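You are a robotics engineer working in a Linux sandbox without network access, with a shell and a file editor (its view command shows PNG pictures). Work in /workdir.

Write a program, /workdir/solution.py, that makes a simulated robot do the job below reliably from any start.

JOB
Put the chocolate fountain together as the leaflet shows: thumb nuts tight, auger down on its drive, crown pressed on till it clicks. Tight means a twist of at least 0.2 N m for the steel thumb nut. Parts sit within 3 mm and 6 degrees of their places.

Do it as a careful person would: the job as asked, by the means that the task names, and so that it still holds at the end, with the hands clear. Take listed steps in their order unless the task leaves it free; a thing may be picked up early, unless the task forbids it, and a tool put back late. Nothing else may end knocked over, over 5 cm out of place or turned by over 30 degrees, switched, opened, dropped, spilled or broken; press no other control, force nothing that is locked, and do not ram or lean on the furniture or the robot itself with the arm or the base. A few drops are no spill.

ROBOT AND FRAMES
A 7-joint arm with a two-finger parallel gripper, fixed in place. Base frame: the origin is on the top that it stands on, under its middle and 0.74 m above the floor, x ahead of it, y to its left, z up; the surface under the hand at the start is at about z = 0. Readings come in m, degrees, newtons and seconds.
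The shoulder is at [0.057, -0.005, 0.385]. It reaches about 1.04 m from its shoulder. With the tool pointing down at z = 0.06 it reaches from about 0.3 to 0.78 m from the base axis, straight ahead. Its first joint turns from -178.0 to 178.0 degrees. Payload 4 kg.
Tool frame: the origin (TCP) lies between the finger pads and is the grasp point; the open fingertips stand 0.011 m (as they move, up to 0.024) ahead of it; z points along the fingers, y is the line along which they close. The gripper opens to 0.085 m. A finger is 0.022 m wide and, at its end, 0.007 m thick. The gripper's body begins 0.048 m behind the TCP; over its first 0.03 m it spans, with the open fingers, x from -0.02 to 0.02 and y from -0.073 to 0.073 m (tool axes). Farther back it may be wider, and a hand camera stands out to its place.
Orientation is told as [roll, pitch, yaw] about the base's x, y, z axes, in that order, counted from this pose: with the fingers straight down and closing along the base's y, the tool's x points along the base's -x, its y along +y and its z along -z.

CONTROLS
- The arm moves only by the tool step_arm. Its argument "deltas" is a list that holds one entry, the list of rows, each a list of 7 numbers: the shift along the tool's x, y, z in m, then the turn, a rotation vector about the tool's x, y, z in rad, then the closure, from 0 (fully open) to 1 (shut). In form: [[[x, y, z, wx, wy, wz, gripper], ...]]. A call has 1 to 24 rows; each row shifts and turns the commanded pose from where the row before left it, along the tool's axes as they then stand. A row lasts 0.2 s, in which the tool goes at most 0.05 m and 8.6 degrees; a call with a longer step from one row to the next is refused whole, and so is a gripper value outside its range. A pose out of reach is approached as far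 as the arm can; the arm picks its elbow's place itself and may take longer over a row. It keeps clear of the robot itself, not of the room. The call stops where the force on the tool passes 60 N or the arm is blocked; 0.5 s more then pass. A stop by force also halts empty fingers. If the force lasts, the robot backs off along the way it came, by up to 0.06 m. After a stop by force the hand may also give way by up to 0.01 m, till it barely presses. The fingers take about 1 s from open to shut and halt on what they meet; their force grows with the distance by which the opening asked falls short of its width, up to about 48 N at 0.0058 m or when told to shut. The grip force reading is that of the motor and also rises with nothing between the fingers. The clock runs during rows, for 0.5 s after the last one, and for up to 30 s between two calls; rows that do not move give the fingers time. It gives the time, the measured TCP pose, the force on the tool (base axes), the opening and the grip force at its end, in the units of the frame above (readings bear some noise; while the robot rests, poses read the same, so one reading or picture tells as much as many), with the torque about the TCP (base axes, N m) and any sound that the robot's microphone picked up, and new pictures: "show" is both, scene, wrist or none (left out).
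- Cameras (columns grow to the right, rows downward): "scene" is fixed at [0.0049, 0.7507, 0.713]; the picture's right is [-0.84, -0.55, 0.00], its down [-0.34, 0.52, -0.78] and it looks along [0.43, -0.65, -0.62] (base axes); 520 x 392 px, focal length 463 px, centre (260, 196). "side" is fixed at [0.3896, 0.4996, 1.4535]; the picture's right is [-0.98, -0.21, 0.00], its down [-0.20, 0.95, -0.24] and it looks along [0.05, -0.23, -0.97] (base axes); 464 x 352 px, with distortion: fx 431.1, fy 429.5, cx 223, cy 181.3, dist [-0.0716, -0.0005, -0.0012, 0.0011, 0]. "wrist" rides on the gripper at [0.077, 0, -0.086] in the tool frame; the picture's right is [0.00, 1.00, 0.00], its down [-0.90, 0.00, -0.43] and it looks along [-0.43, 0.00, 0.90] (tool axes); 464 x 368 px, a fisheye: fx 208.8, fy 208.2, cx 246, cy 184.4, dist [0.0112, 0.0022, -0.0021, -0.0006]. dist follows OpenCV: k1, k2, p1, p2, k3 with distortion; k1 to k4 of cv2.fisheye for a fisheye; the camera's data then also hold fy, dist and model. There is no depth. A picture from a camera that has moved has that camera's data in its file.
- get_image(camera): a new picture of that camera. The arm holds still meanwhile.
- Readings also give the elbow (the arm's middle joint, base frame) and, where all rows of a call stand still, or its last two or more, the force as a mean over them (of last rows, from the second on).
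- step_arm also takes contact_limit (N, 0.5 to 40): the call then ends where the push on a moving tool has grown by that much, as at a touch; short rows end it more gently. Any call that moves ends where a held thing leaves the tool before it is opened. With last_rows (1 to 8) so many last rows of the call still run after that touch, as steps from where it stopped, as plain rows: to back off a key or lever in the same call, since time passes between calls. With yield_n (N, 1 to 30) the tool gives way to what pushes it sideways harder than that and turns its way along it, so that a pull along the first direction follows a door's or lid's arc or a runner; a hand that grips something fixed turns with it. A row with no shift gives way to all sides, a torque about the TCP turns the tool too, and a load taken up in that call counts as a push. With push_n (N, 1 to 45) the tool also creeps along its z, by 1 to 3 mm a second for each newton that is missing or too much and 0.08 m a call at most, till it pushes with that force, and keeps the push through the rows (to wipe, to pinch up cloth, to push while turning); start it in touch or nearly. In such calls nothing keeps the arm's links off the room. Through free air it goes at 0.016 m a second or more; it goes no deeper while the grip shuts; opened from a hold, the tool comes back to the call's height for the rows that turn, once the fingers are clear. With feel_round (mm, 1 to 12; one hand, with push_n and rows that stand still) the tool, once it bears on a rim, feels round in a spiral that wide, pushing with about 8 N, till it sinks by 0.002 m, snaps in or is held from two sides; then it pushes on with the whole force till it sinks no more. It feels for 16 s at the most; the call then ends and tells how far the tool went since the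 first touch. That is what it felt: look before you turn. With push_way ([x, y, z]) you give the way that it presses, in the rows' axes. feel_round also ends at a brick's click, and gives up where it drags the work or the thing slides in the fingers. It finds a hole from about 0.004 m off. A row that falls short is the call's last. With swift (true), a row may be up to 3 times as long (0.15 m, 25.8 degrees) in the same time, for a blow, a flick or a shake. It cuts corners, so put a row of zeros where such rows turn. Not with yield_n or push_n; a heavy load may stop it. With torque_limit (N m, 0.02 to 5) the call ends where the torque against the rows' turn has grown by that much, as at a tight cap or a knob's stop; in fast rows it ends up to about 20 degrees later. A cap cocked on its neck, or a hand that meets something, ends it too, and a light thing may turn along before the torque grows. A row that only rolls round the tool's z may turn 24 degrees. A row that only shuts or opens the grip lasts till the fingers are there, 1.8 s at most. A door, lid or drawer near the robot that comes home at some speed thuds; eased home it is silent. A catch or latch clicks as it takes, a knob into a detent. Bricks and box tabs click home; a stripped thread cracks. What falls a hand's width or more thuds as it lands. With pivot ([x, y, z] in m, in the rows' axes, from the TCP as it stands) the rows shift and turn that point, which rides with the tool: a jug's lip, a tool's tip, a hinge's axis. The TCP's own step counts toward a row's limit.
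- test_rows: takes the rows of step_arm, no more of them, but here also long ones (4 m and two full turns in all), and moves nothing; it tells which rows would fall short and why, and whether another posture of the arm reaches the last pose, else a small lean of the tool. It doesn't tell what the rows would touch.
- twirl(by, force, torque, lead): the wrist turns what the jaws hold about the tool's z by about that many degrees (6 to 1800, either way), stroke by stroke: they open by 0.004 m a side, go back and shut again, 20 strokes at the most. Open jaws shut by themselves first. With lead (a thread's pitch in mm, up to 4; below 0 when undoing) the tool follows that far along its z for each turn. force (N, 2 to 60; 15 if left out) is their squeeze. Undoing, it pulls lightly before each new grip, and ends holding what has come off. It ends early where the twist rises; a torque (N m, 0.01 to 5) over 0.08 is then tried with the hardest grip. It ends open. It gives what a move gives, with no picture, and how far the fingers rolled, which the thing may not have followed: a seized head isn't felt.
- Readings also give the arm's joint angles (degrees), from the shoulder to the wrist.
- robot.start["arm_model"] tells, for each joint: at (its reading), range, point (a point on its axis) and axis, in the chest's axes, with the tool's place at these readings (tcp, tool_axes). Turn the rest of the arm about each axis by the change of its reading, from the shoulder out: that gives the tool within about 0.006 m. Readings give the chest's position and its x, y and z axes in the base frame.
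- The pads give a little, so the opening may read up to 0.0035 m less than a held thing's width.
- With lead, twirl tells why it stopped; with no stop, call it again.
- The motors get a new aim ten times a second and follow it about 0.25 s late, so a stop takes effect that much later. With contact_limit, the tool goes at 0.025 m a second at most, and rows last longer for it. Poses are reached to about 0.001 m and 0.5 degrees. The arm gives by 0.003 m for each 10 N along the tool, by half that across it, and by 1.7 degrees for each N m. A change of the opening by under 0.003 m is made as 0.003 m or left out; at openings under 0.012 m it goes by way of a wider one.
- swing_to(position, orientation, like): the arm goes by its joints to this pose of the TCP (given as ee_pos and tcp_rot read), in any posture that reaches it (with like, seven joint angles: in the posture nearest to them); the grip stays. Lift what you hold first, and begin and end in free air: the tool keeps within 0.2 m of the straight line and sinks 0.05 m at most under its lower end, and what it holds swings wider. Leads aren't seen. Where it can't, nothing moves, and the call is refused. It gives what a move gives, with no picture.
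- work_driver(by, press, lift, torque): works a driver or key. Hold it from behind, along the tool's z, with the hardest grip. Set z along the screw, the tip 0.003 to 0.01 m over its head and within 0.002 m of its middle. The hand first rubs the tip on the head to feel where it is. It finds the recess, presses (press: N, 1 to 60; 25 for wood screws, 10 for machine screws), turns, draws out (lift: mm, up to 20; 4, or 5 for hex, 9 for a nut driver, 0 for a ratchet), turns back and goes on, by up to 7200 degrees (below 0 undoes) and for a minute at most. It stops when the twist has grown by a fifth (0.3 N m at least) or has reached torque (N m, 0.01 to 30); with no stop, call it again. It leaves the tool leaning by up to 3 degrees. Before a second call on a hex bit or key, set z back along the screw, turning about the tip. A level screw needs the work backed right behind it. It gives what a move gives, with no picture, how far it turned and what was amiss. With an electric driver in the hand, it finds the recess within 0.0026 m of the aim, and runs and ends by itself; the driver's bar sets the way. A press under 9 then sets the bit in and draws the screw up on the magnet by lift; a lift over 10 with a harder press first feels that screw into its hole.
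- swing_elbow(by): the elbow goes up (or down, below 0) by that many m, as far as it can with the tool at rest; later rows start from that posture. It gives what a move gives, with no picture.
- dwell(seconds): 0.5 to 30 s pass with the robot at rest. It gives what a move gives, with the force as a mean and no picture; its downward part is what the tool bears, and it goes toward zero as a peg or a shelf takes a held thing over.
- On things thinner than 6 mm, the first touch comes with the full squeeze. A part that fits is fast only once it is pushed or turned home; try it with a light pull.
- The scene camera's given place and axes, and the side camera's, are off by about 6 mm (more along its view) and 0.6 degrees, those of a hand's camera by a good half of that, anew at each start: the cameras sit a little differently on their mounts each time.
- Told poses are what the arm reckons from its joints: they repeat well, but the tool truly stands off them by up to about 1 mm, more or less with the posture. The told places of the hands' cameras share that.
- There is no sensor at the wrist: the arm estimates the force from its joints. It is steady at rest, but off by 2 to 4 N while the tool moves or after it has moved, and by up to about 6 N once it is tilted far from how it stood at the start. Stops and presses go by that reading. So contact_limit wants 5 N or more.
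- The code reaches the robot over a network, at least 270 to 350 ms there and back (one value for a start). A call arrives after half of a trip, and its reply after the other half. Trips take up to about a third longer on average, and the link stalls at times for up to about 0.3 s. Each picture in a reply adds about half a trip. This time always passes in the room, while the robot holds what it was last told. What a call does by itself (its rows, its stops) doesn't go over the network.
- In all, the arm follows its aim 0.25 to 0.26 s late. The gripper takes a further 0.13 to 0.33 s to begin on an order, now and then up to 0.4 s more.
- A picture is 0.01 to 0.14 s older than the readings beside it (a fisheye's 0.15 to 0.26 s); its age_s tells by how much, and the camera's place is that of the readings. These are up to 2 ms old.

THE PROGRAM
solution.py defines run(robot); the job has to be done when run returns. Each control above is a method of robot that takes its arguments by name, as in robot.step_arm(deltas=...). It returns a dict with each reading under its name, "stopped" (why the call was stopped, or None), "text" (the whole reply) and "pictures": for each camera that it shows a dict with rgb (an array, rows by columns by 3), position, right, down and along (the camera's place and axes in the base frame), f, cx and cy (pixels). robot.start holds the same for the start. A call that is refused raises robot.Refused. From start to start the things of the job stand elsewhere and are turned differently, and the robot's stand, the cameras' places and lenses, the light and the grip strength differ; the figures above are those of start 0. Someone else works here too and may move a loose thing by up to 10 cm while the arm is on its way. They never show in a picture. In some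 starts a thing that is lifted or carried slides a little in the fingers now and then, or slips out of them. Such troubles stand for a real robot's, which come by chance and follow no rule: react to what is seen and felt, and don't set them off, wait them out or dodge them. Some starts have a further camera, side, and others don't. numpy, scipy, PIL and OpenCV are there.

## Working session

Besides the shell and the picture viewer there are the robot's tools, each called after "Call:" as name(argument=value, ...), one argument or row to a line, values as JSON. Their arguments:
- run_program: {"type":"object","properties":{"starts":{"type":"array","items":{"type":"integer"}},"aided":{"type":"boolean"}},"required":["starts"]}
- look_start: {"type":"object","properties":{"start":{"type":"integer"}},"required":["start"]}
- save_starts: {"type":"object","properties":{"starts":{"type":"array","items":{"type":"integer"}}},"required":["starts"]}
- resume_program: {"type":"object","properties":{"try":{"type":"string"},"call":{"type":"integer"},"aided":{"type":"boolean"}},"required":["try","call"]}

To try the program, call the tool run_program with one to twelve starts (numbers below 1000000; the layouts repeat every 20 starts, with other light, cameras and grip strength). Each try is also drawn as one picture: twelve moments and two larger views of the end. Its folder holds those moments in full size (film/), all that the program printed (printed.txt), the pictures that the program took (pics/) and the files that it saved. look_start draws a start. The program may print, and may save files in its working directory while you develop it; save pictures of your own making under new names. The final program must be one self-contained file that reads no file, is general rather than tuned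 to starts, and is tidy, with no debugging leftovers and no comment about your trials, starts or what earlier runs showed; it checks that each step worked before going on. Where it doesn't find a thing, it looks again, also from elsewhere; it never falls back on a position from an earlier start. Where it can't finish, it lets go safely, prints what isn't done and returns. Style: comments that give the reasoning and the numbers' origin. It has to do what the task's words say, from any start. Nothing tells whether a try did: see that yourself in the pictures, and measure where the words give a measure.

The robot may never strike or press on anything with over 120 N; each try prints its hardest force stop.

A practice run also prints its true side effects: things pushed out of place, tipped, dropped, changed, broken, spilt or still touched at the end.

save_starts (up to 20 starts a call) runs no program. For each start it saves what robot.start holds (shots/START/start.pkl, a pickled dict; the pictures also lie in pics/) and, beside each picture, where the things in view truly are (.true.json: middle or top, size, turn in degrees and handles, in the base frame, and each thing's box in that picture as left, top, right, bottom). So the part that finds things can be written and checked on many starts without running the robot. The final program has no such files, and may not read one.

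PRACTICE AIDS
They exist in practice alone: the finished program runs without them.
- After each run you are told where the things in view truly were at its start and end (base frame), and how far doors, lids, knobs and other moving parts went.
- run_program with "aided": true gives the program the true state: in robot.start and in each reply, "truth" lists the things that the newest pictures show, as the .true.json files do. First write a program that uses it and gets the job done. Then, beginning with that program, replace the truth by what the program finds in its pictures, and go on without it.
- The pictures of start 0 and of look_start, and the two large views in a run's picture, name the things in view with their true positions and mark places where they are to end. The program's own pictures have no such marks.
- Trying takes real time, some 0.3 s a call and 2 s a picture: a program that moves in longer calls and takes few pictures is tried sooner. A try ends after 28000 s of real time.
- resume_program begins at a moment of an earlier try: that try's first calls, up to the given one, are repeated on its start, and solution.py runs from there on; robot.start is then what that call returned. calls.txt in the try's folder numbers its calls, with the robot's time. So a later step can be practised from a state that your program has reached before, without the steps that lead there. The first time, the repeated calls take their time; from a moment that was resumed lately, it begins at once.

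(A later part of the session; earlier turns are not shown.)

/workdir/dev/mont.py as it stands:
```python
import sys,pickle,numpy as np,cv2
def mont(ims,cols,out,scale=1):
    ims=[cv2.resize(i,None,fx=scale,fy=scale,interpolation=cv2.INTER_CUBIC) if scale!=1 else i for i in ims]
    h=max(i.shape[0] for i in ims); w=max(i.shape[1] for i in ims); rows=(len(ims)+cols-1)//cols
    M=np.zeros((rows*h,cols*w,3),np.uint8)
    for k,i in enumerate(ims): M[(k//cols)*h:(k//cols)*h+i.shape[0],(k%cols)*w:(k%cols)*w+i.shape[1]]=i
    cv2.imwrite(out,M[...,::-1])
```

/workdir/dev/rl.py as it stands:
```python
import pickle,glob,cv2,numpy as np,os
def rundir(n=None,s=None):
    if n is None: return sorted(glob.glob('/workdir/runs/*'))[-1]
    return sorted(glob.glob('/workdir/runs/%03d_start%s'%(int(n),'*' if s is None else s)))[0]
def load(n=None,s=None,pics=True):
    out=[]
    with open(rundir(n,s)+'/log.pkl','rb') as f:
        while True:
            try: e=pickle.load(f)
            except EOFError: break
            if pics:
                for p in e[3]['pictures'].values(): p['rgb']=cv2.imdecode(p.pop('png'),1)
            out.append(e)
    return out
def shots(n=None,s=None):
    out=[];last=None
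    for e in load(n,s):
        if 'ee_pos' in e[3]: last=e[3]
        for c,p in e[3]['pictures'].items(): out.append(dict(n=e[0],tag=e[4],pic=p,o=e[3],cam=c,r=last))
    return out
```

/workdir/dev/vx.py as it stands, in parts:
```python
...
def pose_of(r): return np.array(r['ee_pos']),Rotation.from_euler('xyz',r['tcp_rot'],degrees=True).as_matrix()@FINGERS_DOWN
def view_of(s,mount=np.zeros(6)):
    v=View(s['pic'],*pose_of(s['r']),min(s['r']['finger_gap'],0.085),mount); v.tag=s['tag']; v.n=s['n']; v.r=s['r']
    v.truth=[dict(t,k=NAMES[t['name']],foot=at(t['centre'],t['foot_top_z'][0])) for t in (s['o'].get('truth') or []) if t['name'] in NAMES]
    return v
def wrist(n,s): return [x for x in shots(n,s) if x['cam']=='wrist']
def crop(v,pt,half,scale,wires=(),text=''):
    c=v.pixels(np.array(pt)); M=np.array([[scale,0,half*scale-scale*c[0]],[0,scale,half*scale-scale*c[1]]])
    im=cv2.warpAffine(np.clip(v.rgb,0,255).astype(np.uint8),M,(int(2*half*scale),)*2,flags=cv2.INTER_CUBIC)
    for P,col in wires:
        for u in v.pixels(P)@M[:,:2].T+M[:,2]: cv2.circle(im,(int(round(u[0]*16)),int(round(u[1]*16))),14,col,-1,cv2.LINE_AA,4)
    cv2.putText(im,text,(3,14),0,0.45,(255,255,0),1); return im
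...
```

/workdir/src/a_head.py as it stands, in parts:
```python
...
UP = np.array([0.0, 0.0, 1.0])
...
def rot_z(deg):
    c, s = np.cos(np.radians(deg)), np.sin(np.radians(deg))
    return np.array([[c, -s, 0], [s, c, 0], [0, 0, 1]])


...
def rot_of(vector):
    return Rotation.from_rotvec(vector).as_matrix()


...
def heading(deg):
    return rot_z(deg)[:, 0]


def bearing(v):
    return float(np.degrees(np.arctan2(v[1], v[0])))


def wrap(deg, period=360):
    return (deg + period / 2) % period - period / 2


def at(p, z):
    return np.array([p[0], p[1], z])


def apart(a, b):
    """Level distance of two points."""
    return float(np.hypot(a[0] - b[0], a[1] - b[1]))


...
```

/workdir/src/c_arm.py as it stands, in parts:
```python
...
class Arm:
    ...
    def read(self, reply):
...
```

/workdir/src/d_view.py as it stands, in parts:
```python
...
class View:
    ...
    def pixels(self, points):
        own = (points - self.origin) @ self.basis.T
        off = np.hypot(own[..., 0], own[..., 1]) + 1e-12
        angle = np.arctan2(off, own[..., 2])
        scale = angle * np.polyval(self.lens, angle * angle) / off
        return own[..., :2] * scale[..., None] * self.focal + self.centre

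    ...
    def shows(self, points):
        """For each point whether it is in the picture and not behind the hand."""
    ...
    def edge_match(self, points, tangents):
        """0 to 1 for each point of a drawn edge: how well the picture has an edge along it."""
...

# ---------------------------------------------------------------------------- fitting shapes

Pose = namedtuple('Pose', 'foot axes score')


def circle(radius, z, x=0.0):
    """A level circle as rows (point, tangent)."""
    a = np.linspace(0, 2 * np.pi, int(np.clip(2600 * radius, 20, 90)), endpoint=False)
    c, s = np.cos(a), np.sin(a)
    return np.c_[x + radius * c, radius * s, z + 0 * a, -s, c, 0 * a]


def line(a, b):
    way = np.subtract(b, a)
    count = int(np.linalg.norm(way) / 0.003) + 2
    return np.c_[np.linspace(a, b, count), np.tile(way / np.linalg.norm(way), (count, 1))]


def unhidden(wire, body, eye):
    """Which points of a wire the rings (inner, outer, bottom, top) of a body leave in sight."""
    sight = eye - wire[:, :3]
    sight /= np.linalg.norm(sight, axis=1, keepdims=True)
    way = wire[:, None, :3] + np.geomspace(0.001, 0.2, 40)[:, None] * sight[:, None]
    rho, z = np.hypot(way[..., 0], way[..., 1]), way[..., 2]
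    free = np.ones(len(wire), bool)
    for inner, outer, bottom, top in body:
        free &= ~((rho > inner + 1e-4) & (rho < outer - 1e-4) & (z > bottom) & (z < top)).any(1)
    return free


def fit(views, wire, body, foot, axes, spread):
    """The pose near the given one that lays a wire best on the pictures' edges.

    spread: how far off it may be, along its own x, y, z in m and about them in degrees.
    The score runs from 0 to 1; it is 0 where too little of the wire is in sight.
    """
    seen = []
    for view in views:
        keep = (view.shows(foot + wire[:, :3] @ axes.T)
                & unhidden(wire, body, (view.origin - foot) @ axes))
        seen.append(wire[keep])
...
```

View /workdir/v/a.png

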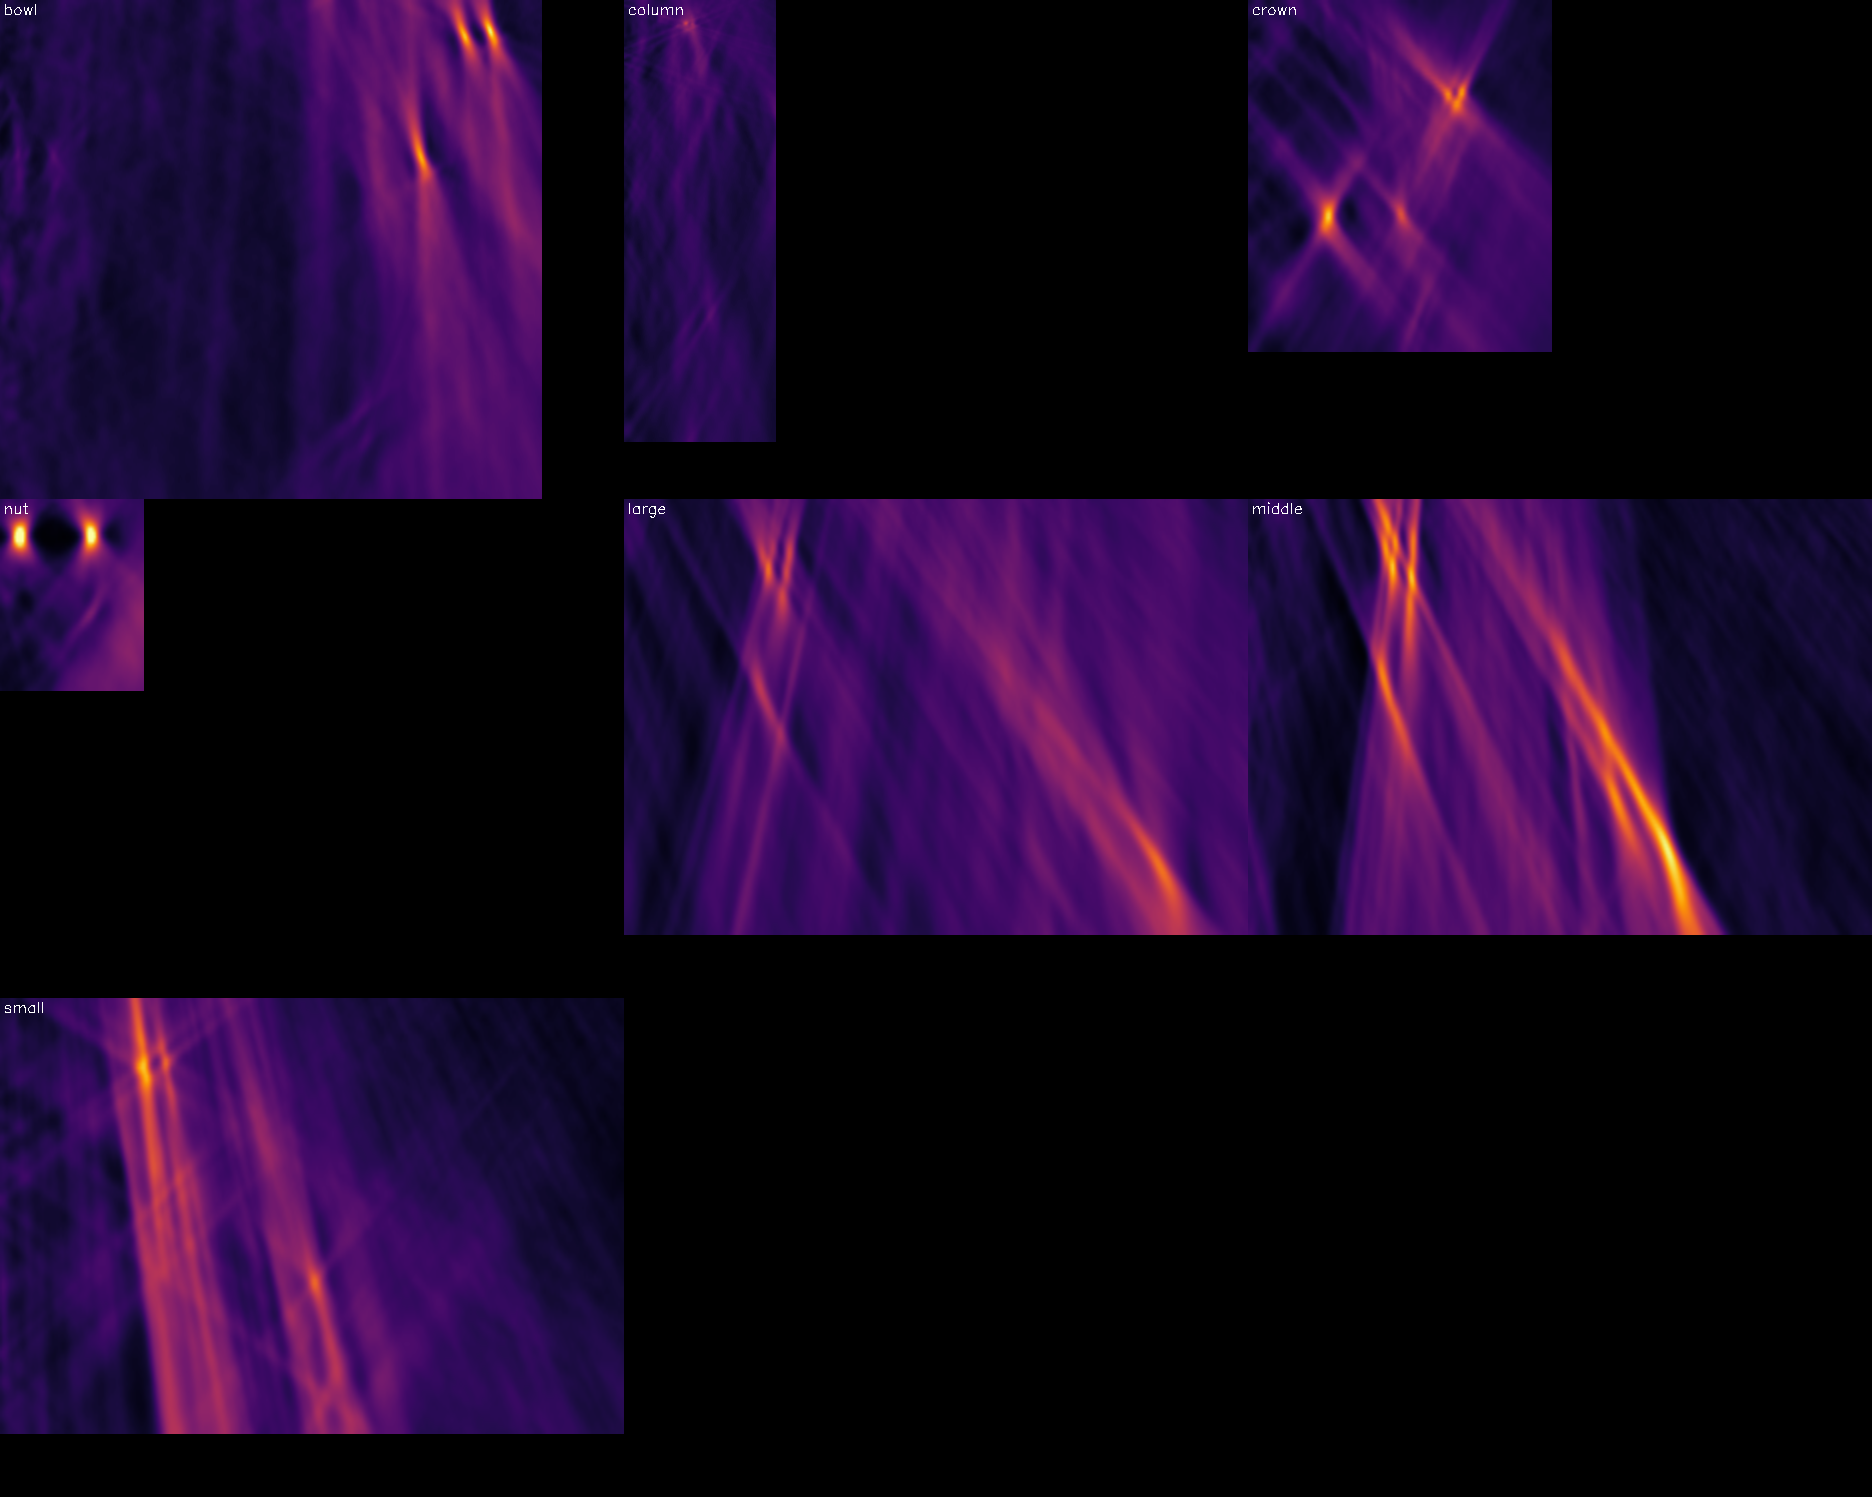

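```bash
cd /workdir
cat > dev/t5.py <<'E'
exec(open('/workdir/dev/vx.py').read())
M=pickle.load(open('/workdir/dev/mounts2.pkl','rb'))
ims=[]
for run,st in [(17,0),(17,7),(17,9),(17,10)]:
    seen=set()
    for s in wrist(run,st):
        if s['tag'] not in('bowl','over:seal','done:seal','over:column','near:column') or s['tag'] in seen: continue
        seen.add(s['tag']); v=view_of(s,M[run,st]); t=[t for t in v.truth if t['k']=='bowl'][0]
        c=t['foot']+.075*UP; half=.075/np.linalg.norm(c-v.origin)*208
        ims.append(crop(v,c,half,185/half,[],s['tag']))
mont(ims,5,'/workdir/v/a.png')
E
python3 dev/t5.py
```

```text
(no output)
```

View /workdir/v/a.png

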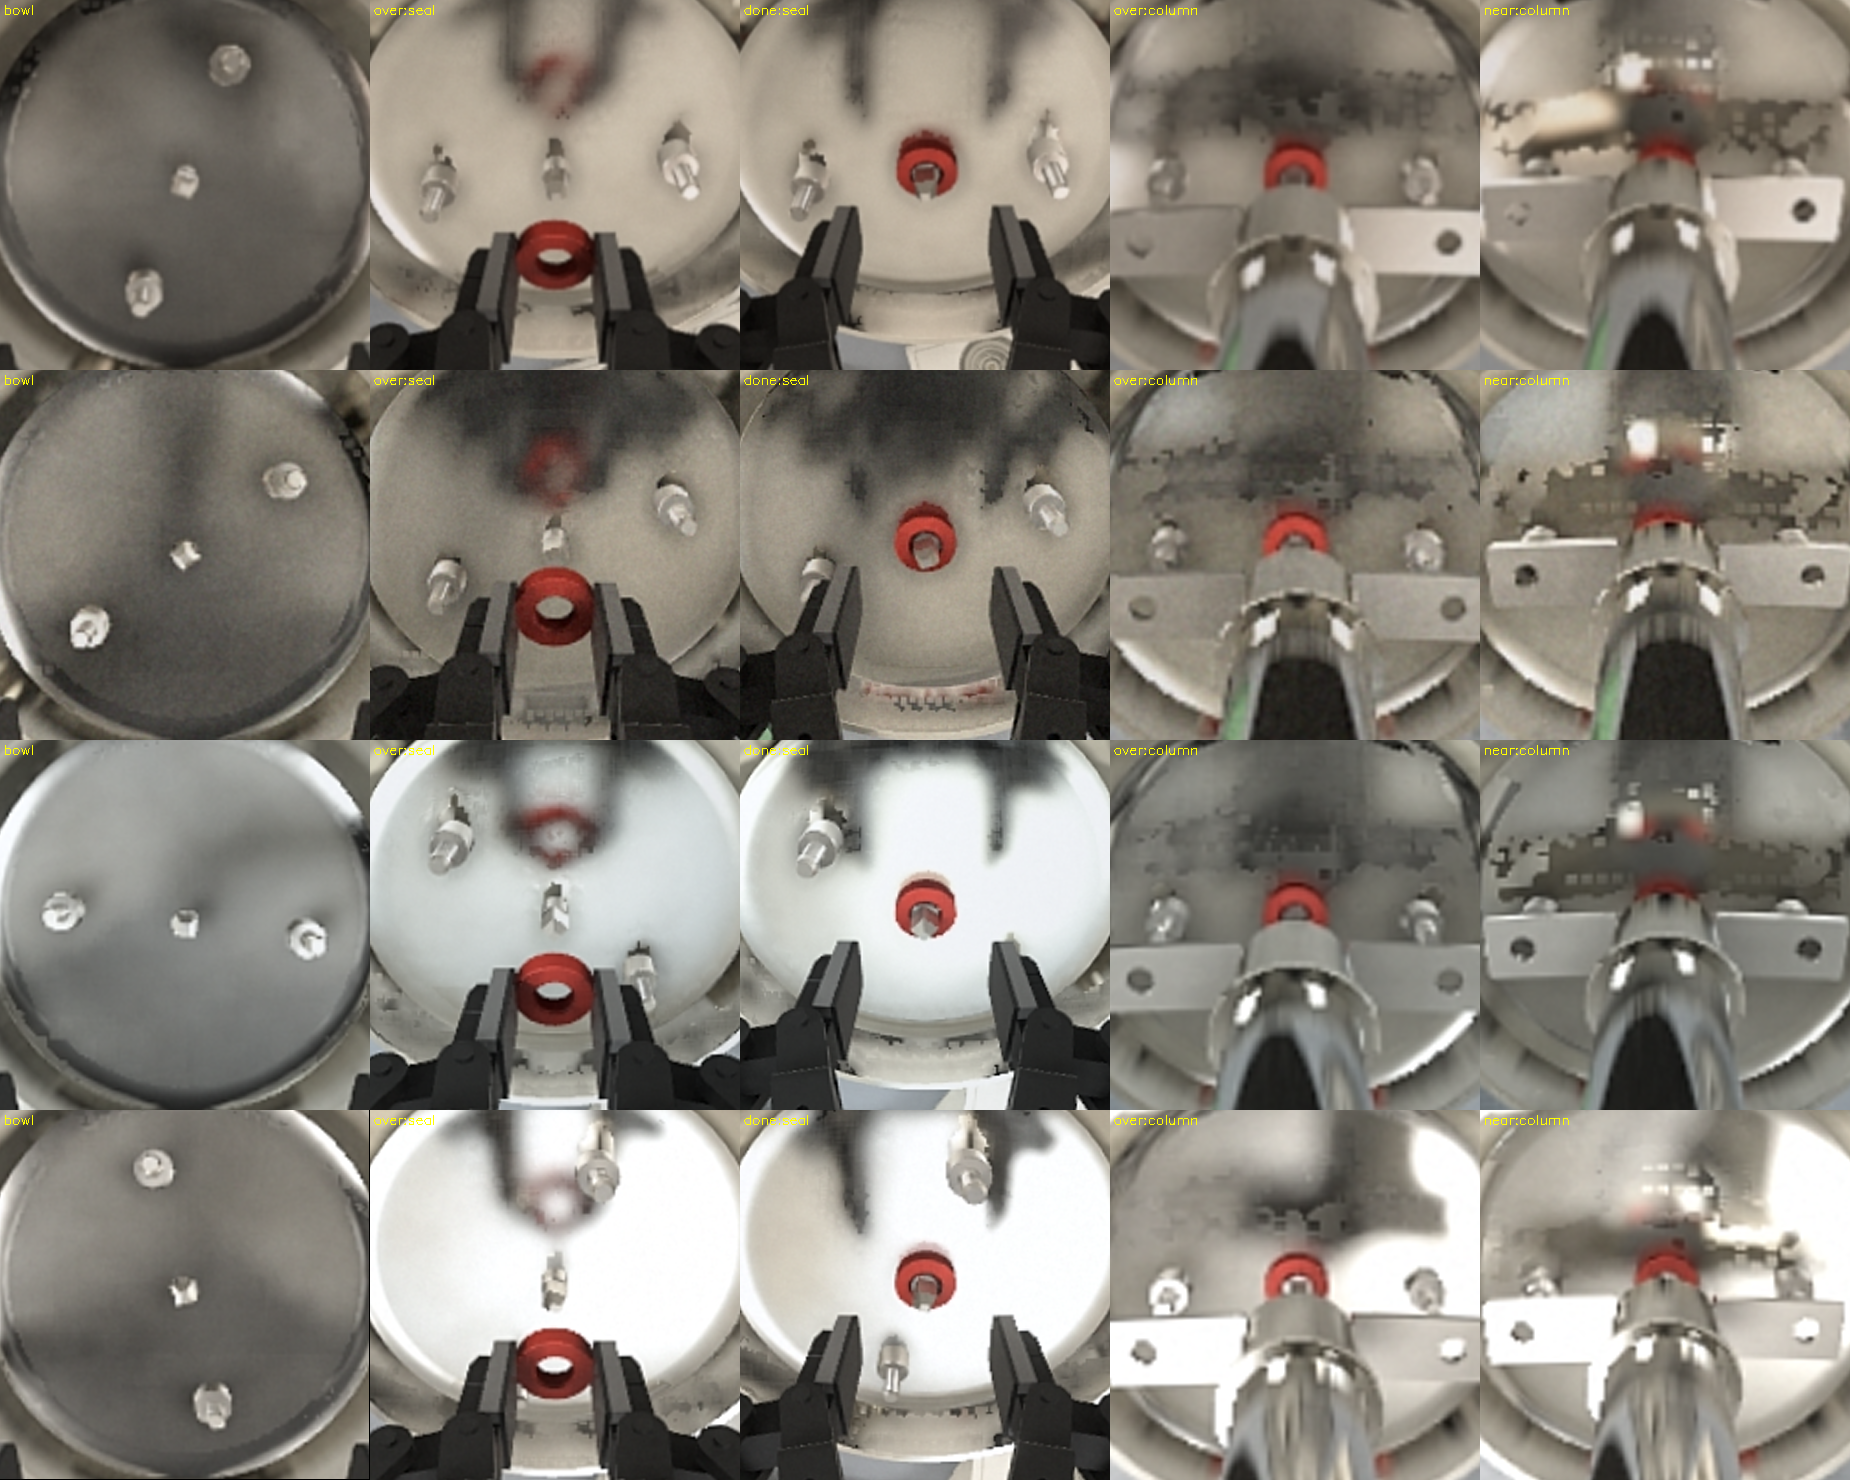

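```bash
cd /workdir && cat > dev/t5.py <<'E'
exec(open('/workdir/dev/vx.py').read())
M=pickle.load(open('/workdir/dev/mounts2.pkl','rb'))
ims=[]
for run,st in [(17,0),(17,7),(17,9),(17,10)]:
    seen=set()
    for s in wrist(run,st):
        if s['tag'] not in('board','pre:auger','held:auger','near:auger','done:auger') or s['tag'] in seen: continue
        seen.add(s['tag']); v=view_of(s,M[run,st]); t=[t for t in v.truth if t['k']=='auger'][0]
        c=t['foot']+(.13 if s['tag']!='done:auger' else .17)*UP; half=60
        ims.append(crop(v,c,half,185/half,[(t['foot']+np.array([0,.1,.165,.2])[:,None]*UP,(255,0,0))],s['tag']))
mont(ims,5,'/workdir/v/a.png')
E
python3 dev/t5.py
```

```text
(no output)
```

View /workdir/v/a.png

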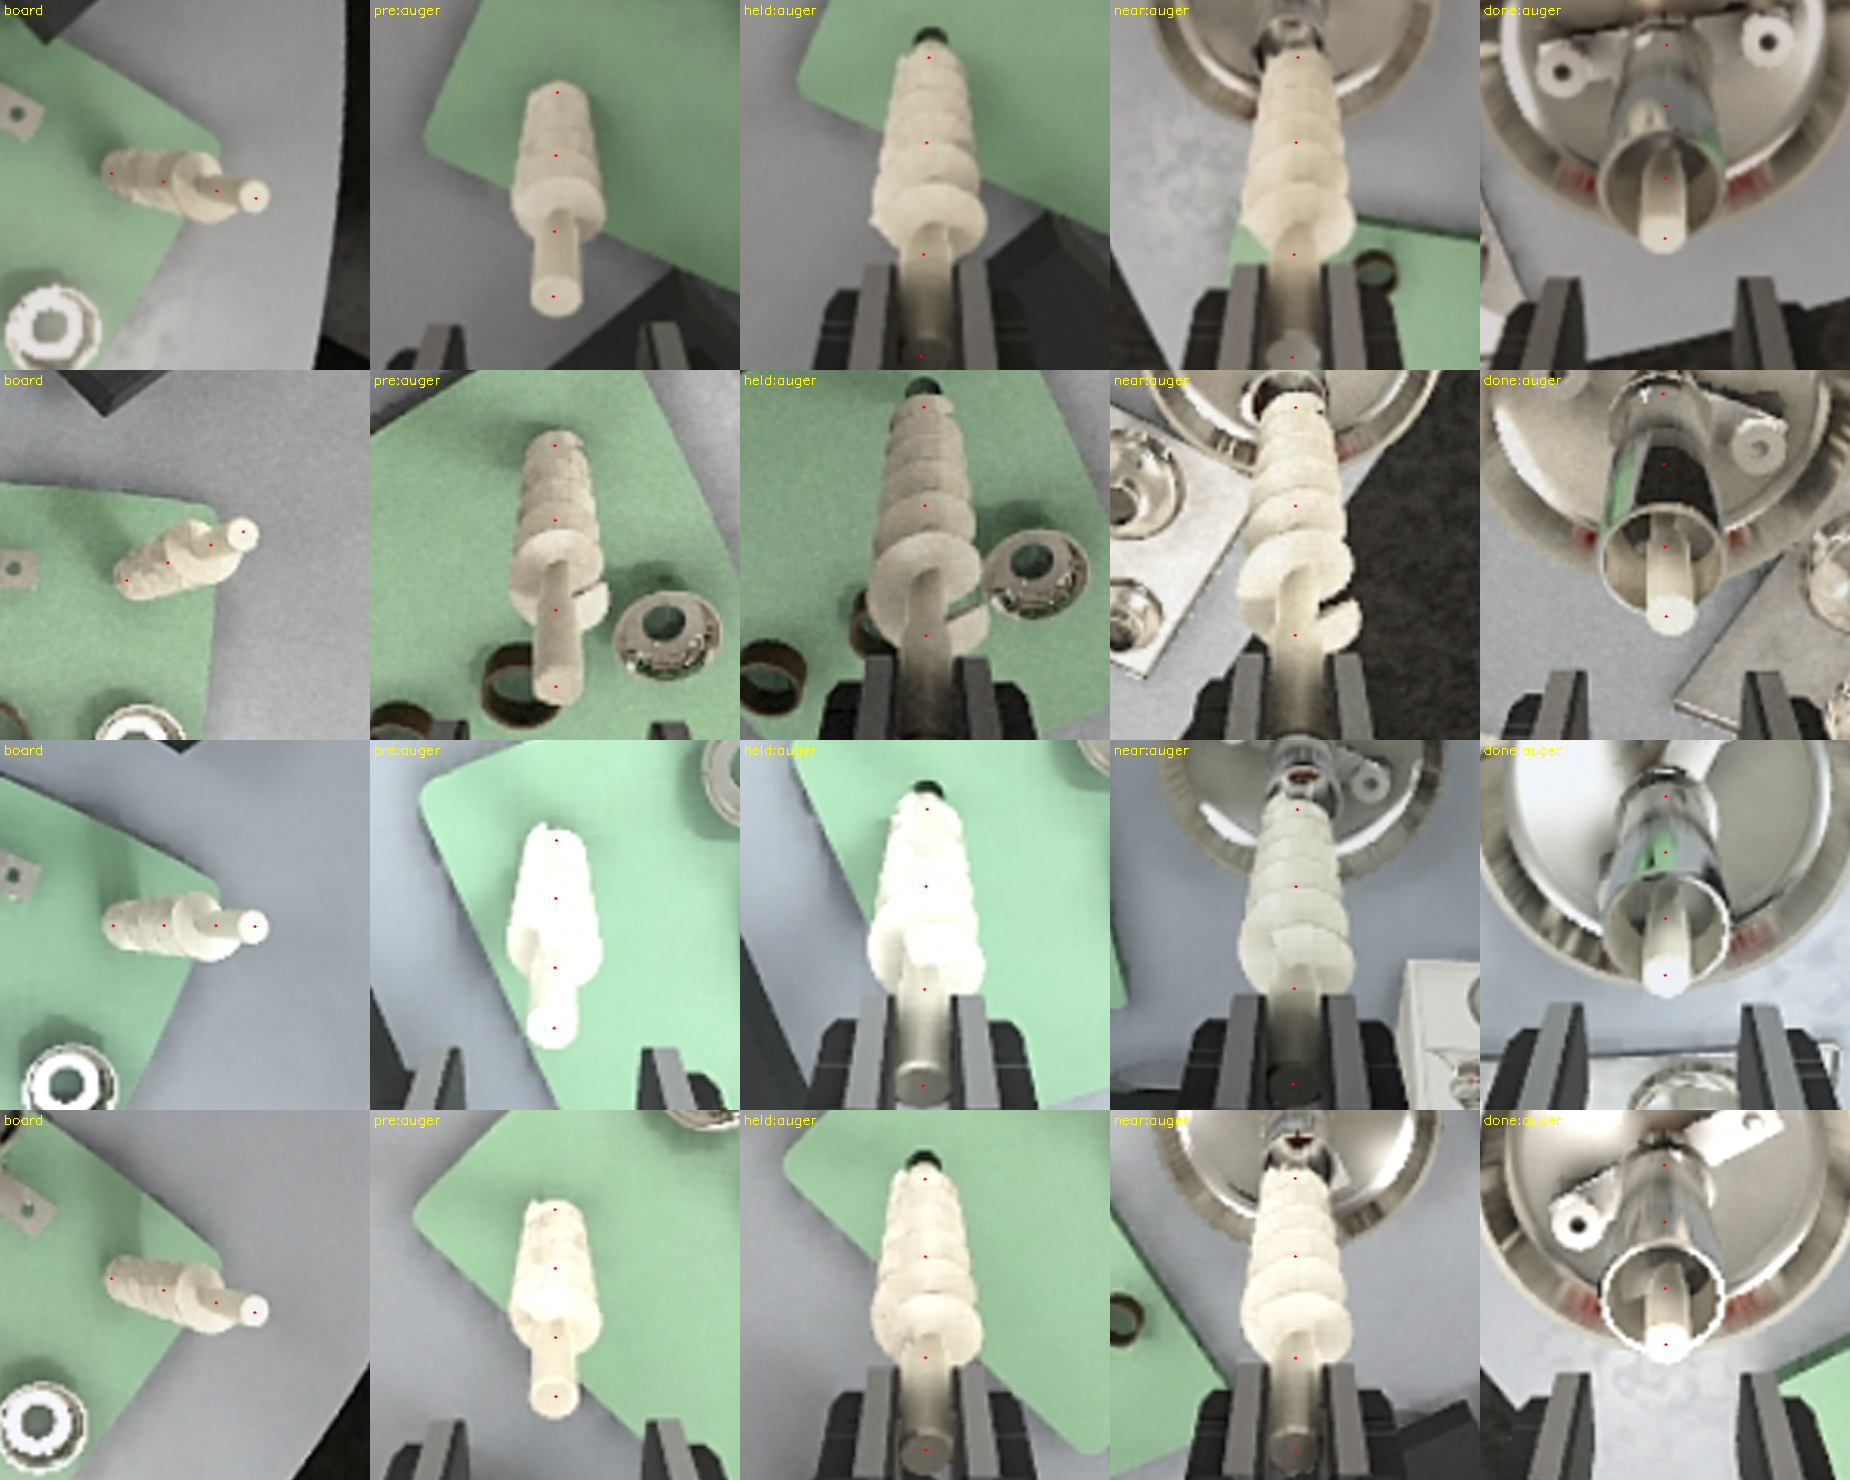

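```bash
cd /workdir && python3 - <<'E'
s=open('src/d_view.py').read()
i=s.index('# ---------------------------------------------------------------------------- fitting shapes')
s=s[:i]+'''# ---------------------------------------------------------------------------- fitting shapes

Pose = namedtuple('Pose', 'foot axes score')


def circle(radius, z, x=0.0):
    """A level circle as rows (point, tangent)."""
    a = np.linspace(0, 2 * np.pi, int(np.clip(2600 * radius, 20, 90)), endpoint=False)
    c, s = np.cos(a), np.sin(a)
    return np.c_[x + radius * c, radius * s, z + 0 * a, -s, c, 0 * a]


def line(a, b):
    way = np.subtract(b, a)
    count = min(int(np.linalg.norm(way) / 0.002) + 2, 24)
    return np.c_[np.linspace(a, b, count), np.tile(way / np.linalg.norm(way), (count, 1))]


class Shape:
    """The edges that a thing shows, about the middle of its foot.  Sizes are given in mm.

    circles: (radius, z) or (radius, z, x).  rods, of which the two flanks show: (radius, bottom,
    top, x).  body, which hides edges and is in the arm's way: rings (inner, outer, bottom, top).
    """

    def __init__(self, circles, body=(), rods=(), lines=()):
        self.circles = [np.array(c) / 1000 for c in circles]
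        self.body, self.rods = np.array(body) / 1000, np.array(rods) / 1000
        self.edges = np.vstack([circle(*c) for c in self.circles]
                               + [line(*ends) for ends in np.array(lines) / 1000])

    def wire(self, eye):
        """The edges in sight from a point of the thing's own frame."""
        wire = [self.edges]
        for radius, bottom, top, x in self.rods:
            to_eye = eye - [x, 0, 0]
            off = np.degrees(np.arccos(radius / max(np.hypot(*to_eye[:2]), radius)))
            for side in (off, -off) if off else ():
                flank = [x, 0, 0] + radius * heading(bearing(to_eye) + side)
                wire.append(line(at(flank, bottom), at(flank, top)))
        wire = np.vstack(wire)
        sight = eye - wire[:, :3]
        sight /= np.linalg.norm(sight, axis=1, keepdims=True)
        way = wire[:, None, :3] + np.geomspace(0.001, 0.2, 40)[:, None] * sight[:, None]
        rho, z = np.hypot(way[..., 0], way[..., 1]), way[..., 2]
        hidden = np.zeros(rho.shape, bool)
        for inner, outer, bottom, top in self.body:
            hidden |= (rho > inner + 1e-4) & (rho < outer - 1e-4) & (z > bottom) & (z < top)
        return wire[~hidden.any(axis=1)]


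def fit(views, shape, foot, axes, spread):
    """The pose near the given one that lays a shape's edges best on those in the pictures.

    spread: how far off it may be, along its own x, y, z in mm and about them in degrees.
    The score runs from 0 to 1; it is 0 where too little of the thing is in sight.
    """
    wires = [shape.wire((view.origin - foot) @ axes) for view in views]
    seen = [wire[view.shows(foot + wire[:, :3] @ axes.T)] for view, wire in zip(views, wires)]
    count = sum(map(len, seen))
    if count < 0.3 * max(map(len, wires)):
        return Pose(foot, axes, 0.0)
    spread = np.r_[np.divide(spread[:3], 1000), np.radians(spread[3:])]
    middle = np.vstack(seen)[:, :3].mean(axis=0) * UP      # turns about it shift the edges least

    def poses(changes):
        turned = axes @ rot_of(changes[:, 3:])
        return foot + (changes[:, :3] + middle) @ axes.T - turned @ middle, turned

    def scores(changes):
        feet, turned = poses(changes)
        turned = turned.transpose(0, 2, 1)
        return sum(view.edge_match(feet[:, None] + own[:, :3] @ turned, own[:, 3:] @ turned).sum(1)
                   for view, own in zip(views, seen) if len(own)) / count

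    # A cloud of poses is drawn together round its best ones; unlike a descent it gets past the
    # side peaks that the reflections in the steel make.
    rng = np.random.default_rng(0)
    cloud = rng.normal(size=(900, 6))
    for shrink in 0.3 * 0.68 ** np.arange(10):
        value = scores(cloud * spread) - 0.004 * (cloud[:, spread > 0] ** 2).sum(axis=1)
        best = cloud[np.argsort(-value)[:16]]
        parent, other, one, two = rng.integers(16, size=(4, 240))
        cloud = np.vstack([best, best[np.minimum(parent, other)] + 0.4 * (best[one] - best[two])
                           + shrink * rng.normal(size=(240, 6))])
    feet, turned = poses(best[:1] * spread)
    return Pose(feet[0], turned[0], float(scores(best[:1] * spread)[0]))


'''
open('src/d_view.py','w').write(s)
E
cat > src/e_parts.py <<'E'
# ---------------------------------------------------------------------------- the fountain

STUD = 52       # mm from the bowl's middle to each stud, and from the column's to each hole


def tier_shape(rim):
    return Shape([(20, 42), (22.4, 42), (rim - 0.5, 3)],
                 [(20, 22.4, 24, 42), (20, rim / 2 + 12, 0, 22), (20, rim - 4, 0, 8),
                  (20, rim, 0, 3)])


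COLUMN_FOOT = [((a * x0, y0, 3), (a * x1, y1, 3)) for a in (1, -1)
               for x0, y0, x1, y1 in ((24, 12, 64, 12), (24, -12, 64, -12), (66, -10, 66, 10))]
SHAPES = {
    'bowl': Shape([(104, 93.5), (98.8, 92), (89.5, 67)], [(98.8, 104, 0, 92), (0, 100, 0, 60)]),
    'studs': Shape([(r, z, x) for r, z in ((7.5, 72), (3, 93)) for x in (STUD, -STUD)],
                   rods=[(*rod, x) for rod in ((7.5, 60, 72), (3, 74, 93)) for x in (STUD, -STUD)]),
    'seal': Shape([(13, 8), (6, 8), (13, 0), (6, 0)], [(6, 13, 0, 8)]),
    'column': Shape([(17.3, 170), (19, 170), (4, 3, STUD), (4, 3, -STUD)],
                    [(17.3, 19, 0, 170), (0, 23, 42, 47)], [(19, 55, 165, 0)], COLUMN_FOOT),
    'nut': Shape([(13.2, 15), (4.2, 15)], [(4.2, 13.2, 0, 15)]),
    'auger': Shape([(6, 200), (13, 25)], [(0, 13.5, 25, 160), (0, 6, 0, 200)],
                   [(6, 170, 200, 0), (14, 30, 150, 0)]),
    'large': tier_shape(70),
    'middle': tier_shape(56),
    'small': tier_shape(43),
    'sleeve': Shape([(23, 23), (20, 23), (23, 0), (20, 0)], [(20, 23, 0, 23)]),
    'crown': Shape([(28.5, 28), (27, 28), (21, 13), (12, 12.5)], [(27, 28.5, 20, 28),
                                                                  (19, 22, 0, 12)]),
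}


E
cat >> dev/vx.py <<'E'
def drawn(v,shape,P):
    W=P.foot+shape.wire((v.origin-P.foot)@P.axes)[:,:3]@P.axes.T
    return W[v.shows(W)]
MOUNTS=pickle.load(open('/workdir/dev/mounts2.pkl','rb'))
def fm(a): return '['+' '.join('%5.1f'%x for x in np.ravel(a))+']'
def tilt_of(axes): return np.degrees(np.arccos(np.clip(axes[2,2],-1,1)))
E
cat > dev/t6.py <<'E'
exec(open('/workdir/dev/vx.py').read())
rng=np.random.default_rng(1); ims=[]; res={}
pref=sys.argv[1]; only=sys.argv[2].split(',') if len(sys.argv)>2 else None
for run,st in [(17,0),(17,7),(17,9),(17,10)]:
    seen=set()
    for s in wrist(run,st):
        if not s['tag'].startswith(pref) or s['tag'] in seen or ':' not in s['tag']: continue
        seen.add(s['tag']); k=s['tag'].split(':')[1].split()[0]
        if only and k not in only: continue
        v=view_of(s,MOUNTS[run,st]); p,a=pose_of(s['r'])
        T=[t for t in v.truth if t['k']==k]
        if not T: continue
        t=min(T,key=lambda t:apart(t['foot'],p))
        hand=pref in('held','over','near')
        ax=rot_z(t['yaw']+rng.normal()*(1 if hand else 2)) if k=='column' else rot_z(bearing(a[:,0]))
        sp=(2,2,2,2,2,1.5*(k=='column')) if hand else (3,3,0,0,0,3*(k=='column'))
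        P=fit([v],SHAPES[k],t['foot']+rng.normal(size=3)*np.array(sp[:3])*.0007,ax,sp)
        h=t['size'][2]/2; e=(P.foot+h*P.axes[:,2]-t['centre'])@rot_z(bearing(a[:,0]))*1000
        res.setdefault(k,[]).append(f"{fm(e)} s{P.score:.2f}"+(f" t{tilt_of(P.axes):.1f}/{t['tilt']:.0f}" if hand else '')+(f" y{wrap(bearing(P.axes[:,0])-t['yaw'],180):.1f}" if k=='column' else ''))
        W=drawn(v,SHAPES[k],P); uv=v.pixels(W); c=P.foot+(h if k in('column','auger') else 1.4*h)*P.axes[:,2]; half=np.abs(uv-v.pixels(c)).max()+6
        if st in (0,9) or only: ims.append(crop(v,c,half,150/half,[(W,(0,255,255))],f"{st} {s['tag']}"))
for k,r in res.items():
    for i in range(0,len(r),4): print(k.ljust(7),' | '.join(r[i:i+4]))
mont(ims,6,'/workdir/v/a.png')
E
python3 dev/t6.py pre
```

```text
seal    [ -0.6   0.2   0.0] s0.69 | [ -0.5  -0.1   0.0] s0.41 | [  0.4  -0.3   0.0] s0.67 | [  0.9  -0.0   0.0] s0.31
seal    [  0.1   0.2   0.0] s0.62 | [  1.0   0.5   0.0] s0.31 | [ -0.5   0.4   0.0] s0.66 | [ -0.8   0.0  -0.0] s0.31
column  [ -0.4   0.0   0.0] s0.50 y0.2 | [  0.7   0.3   0.0] s0.40 y-0.8 | [ -0.3   0.1   0.0] s0.48 y0.3 | [ -0.4  -0.3   0.0] s0.48 y0.2
nut     [  0.9  -0.0  -0.5] s0.80 | [ -0.4   0.2  -0.5] s0.78 | [ -0.1  -0.5  -0.5] s0.66 | [ -0.0   0.5  -0.5] s0.74
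nut     [  1.1   0.2  -0.5] s0.63 | [ -0.2   0.9  -0.5] s0.73 | [ -0.2   0.3  -0.5] s0.73
auger   [  0.2  -0.6   0.0] s0.71 | [  0.4  -0.5   0.0] s0.46 | [  0.4   0.5   0.0] s0.58 | [ -0.1   0.5   0.0] s0.63
large   [ -0.3  -0.1   0.0] s0.46 | [ -0.4   1.1   0.0] s0.42 | [ -0.1  -0.2   0.0] s0.43 | [ -1.1  -0.2   0.0] s0.48
sleeve  [  0.8  -0.1  -0.5] s0.51 | [ -0.4   1.0  -0.5] s0.51 | [  0.8   0.6  -0.5] s0.44 | [  0.9  -0.2  -0.5] s0.38
sleeve  [ -0.1   0.5  -0.5] s0.50 | [  0.0  -0.2  -0.5] s0.50 | [ -0.3  -0.1  -0.5] s0.49 | [ -0.2   0.0  -0.5] s0.44
middle  [ -0.4  -0.5   0.0] s0.48 | [  0.4   0.3   0.0] s0.50 | [ -0.5   0.1   0.0] s0.50 | [ -0.4  -0.1   0.0] s0.46
small   [  0.2  -1.0   0.0] s0.32 | [ -0.0  -0.2   0.0] s0.29 | [  2.4  -2.3   0.0] s0.29 | [ -0.1   0.1   0.0] s0.33
crown   [ -0.8  -0.7   0.0] s0.44 | [ -0.2  -0.9   0.0] s0.43 | [  0.4   0.0   0.0] s0.46 | [ -0.1  -0.1   0.0] s0.42
crown   [ -0.0   0.1   0.0] s0.49 | [ -0.5   0.0   0.0] s0.43 | [ -0.4  -0.4   0.0] s0.42 | [  0.2   0.5   0.0] s0.46
```

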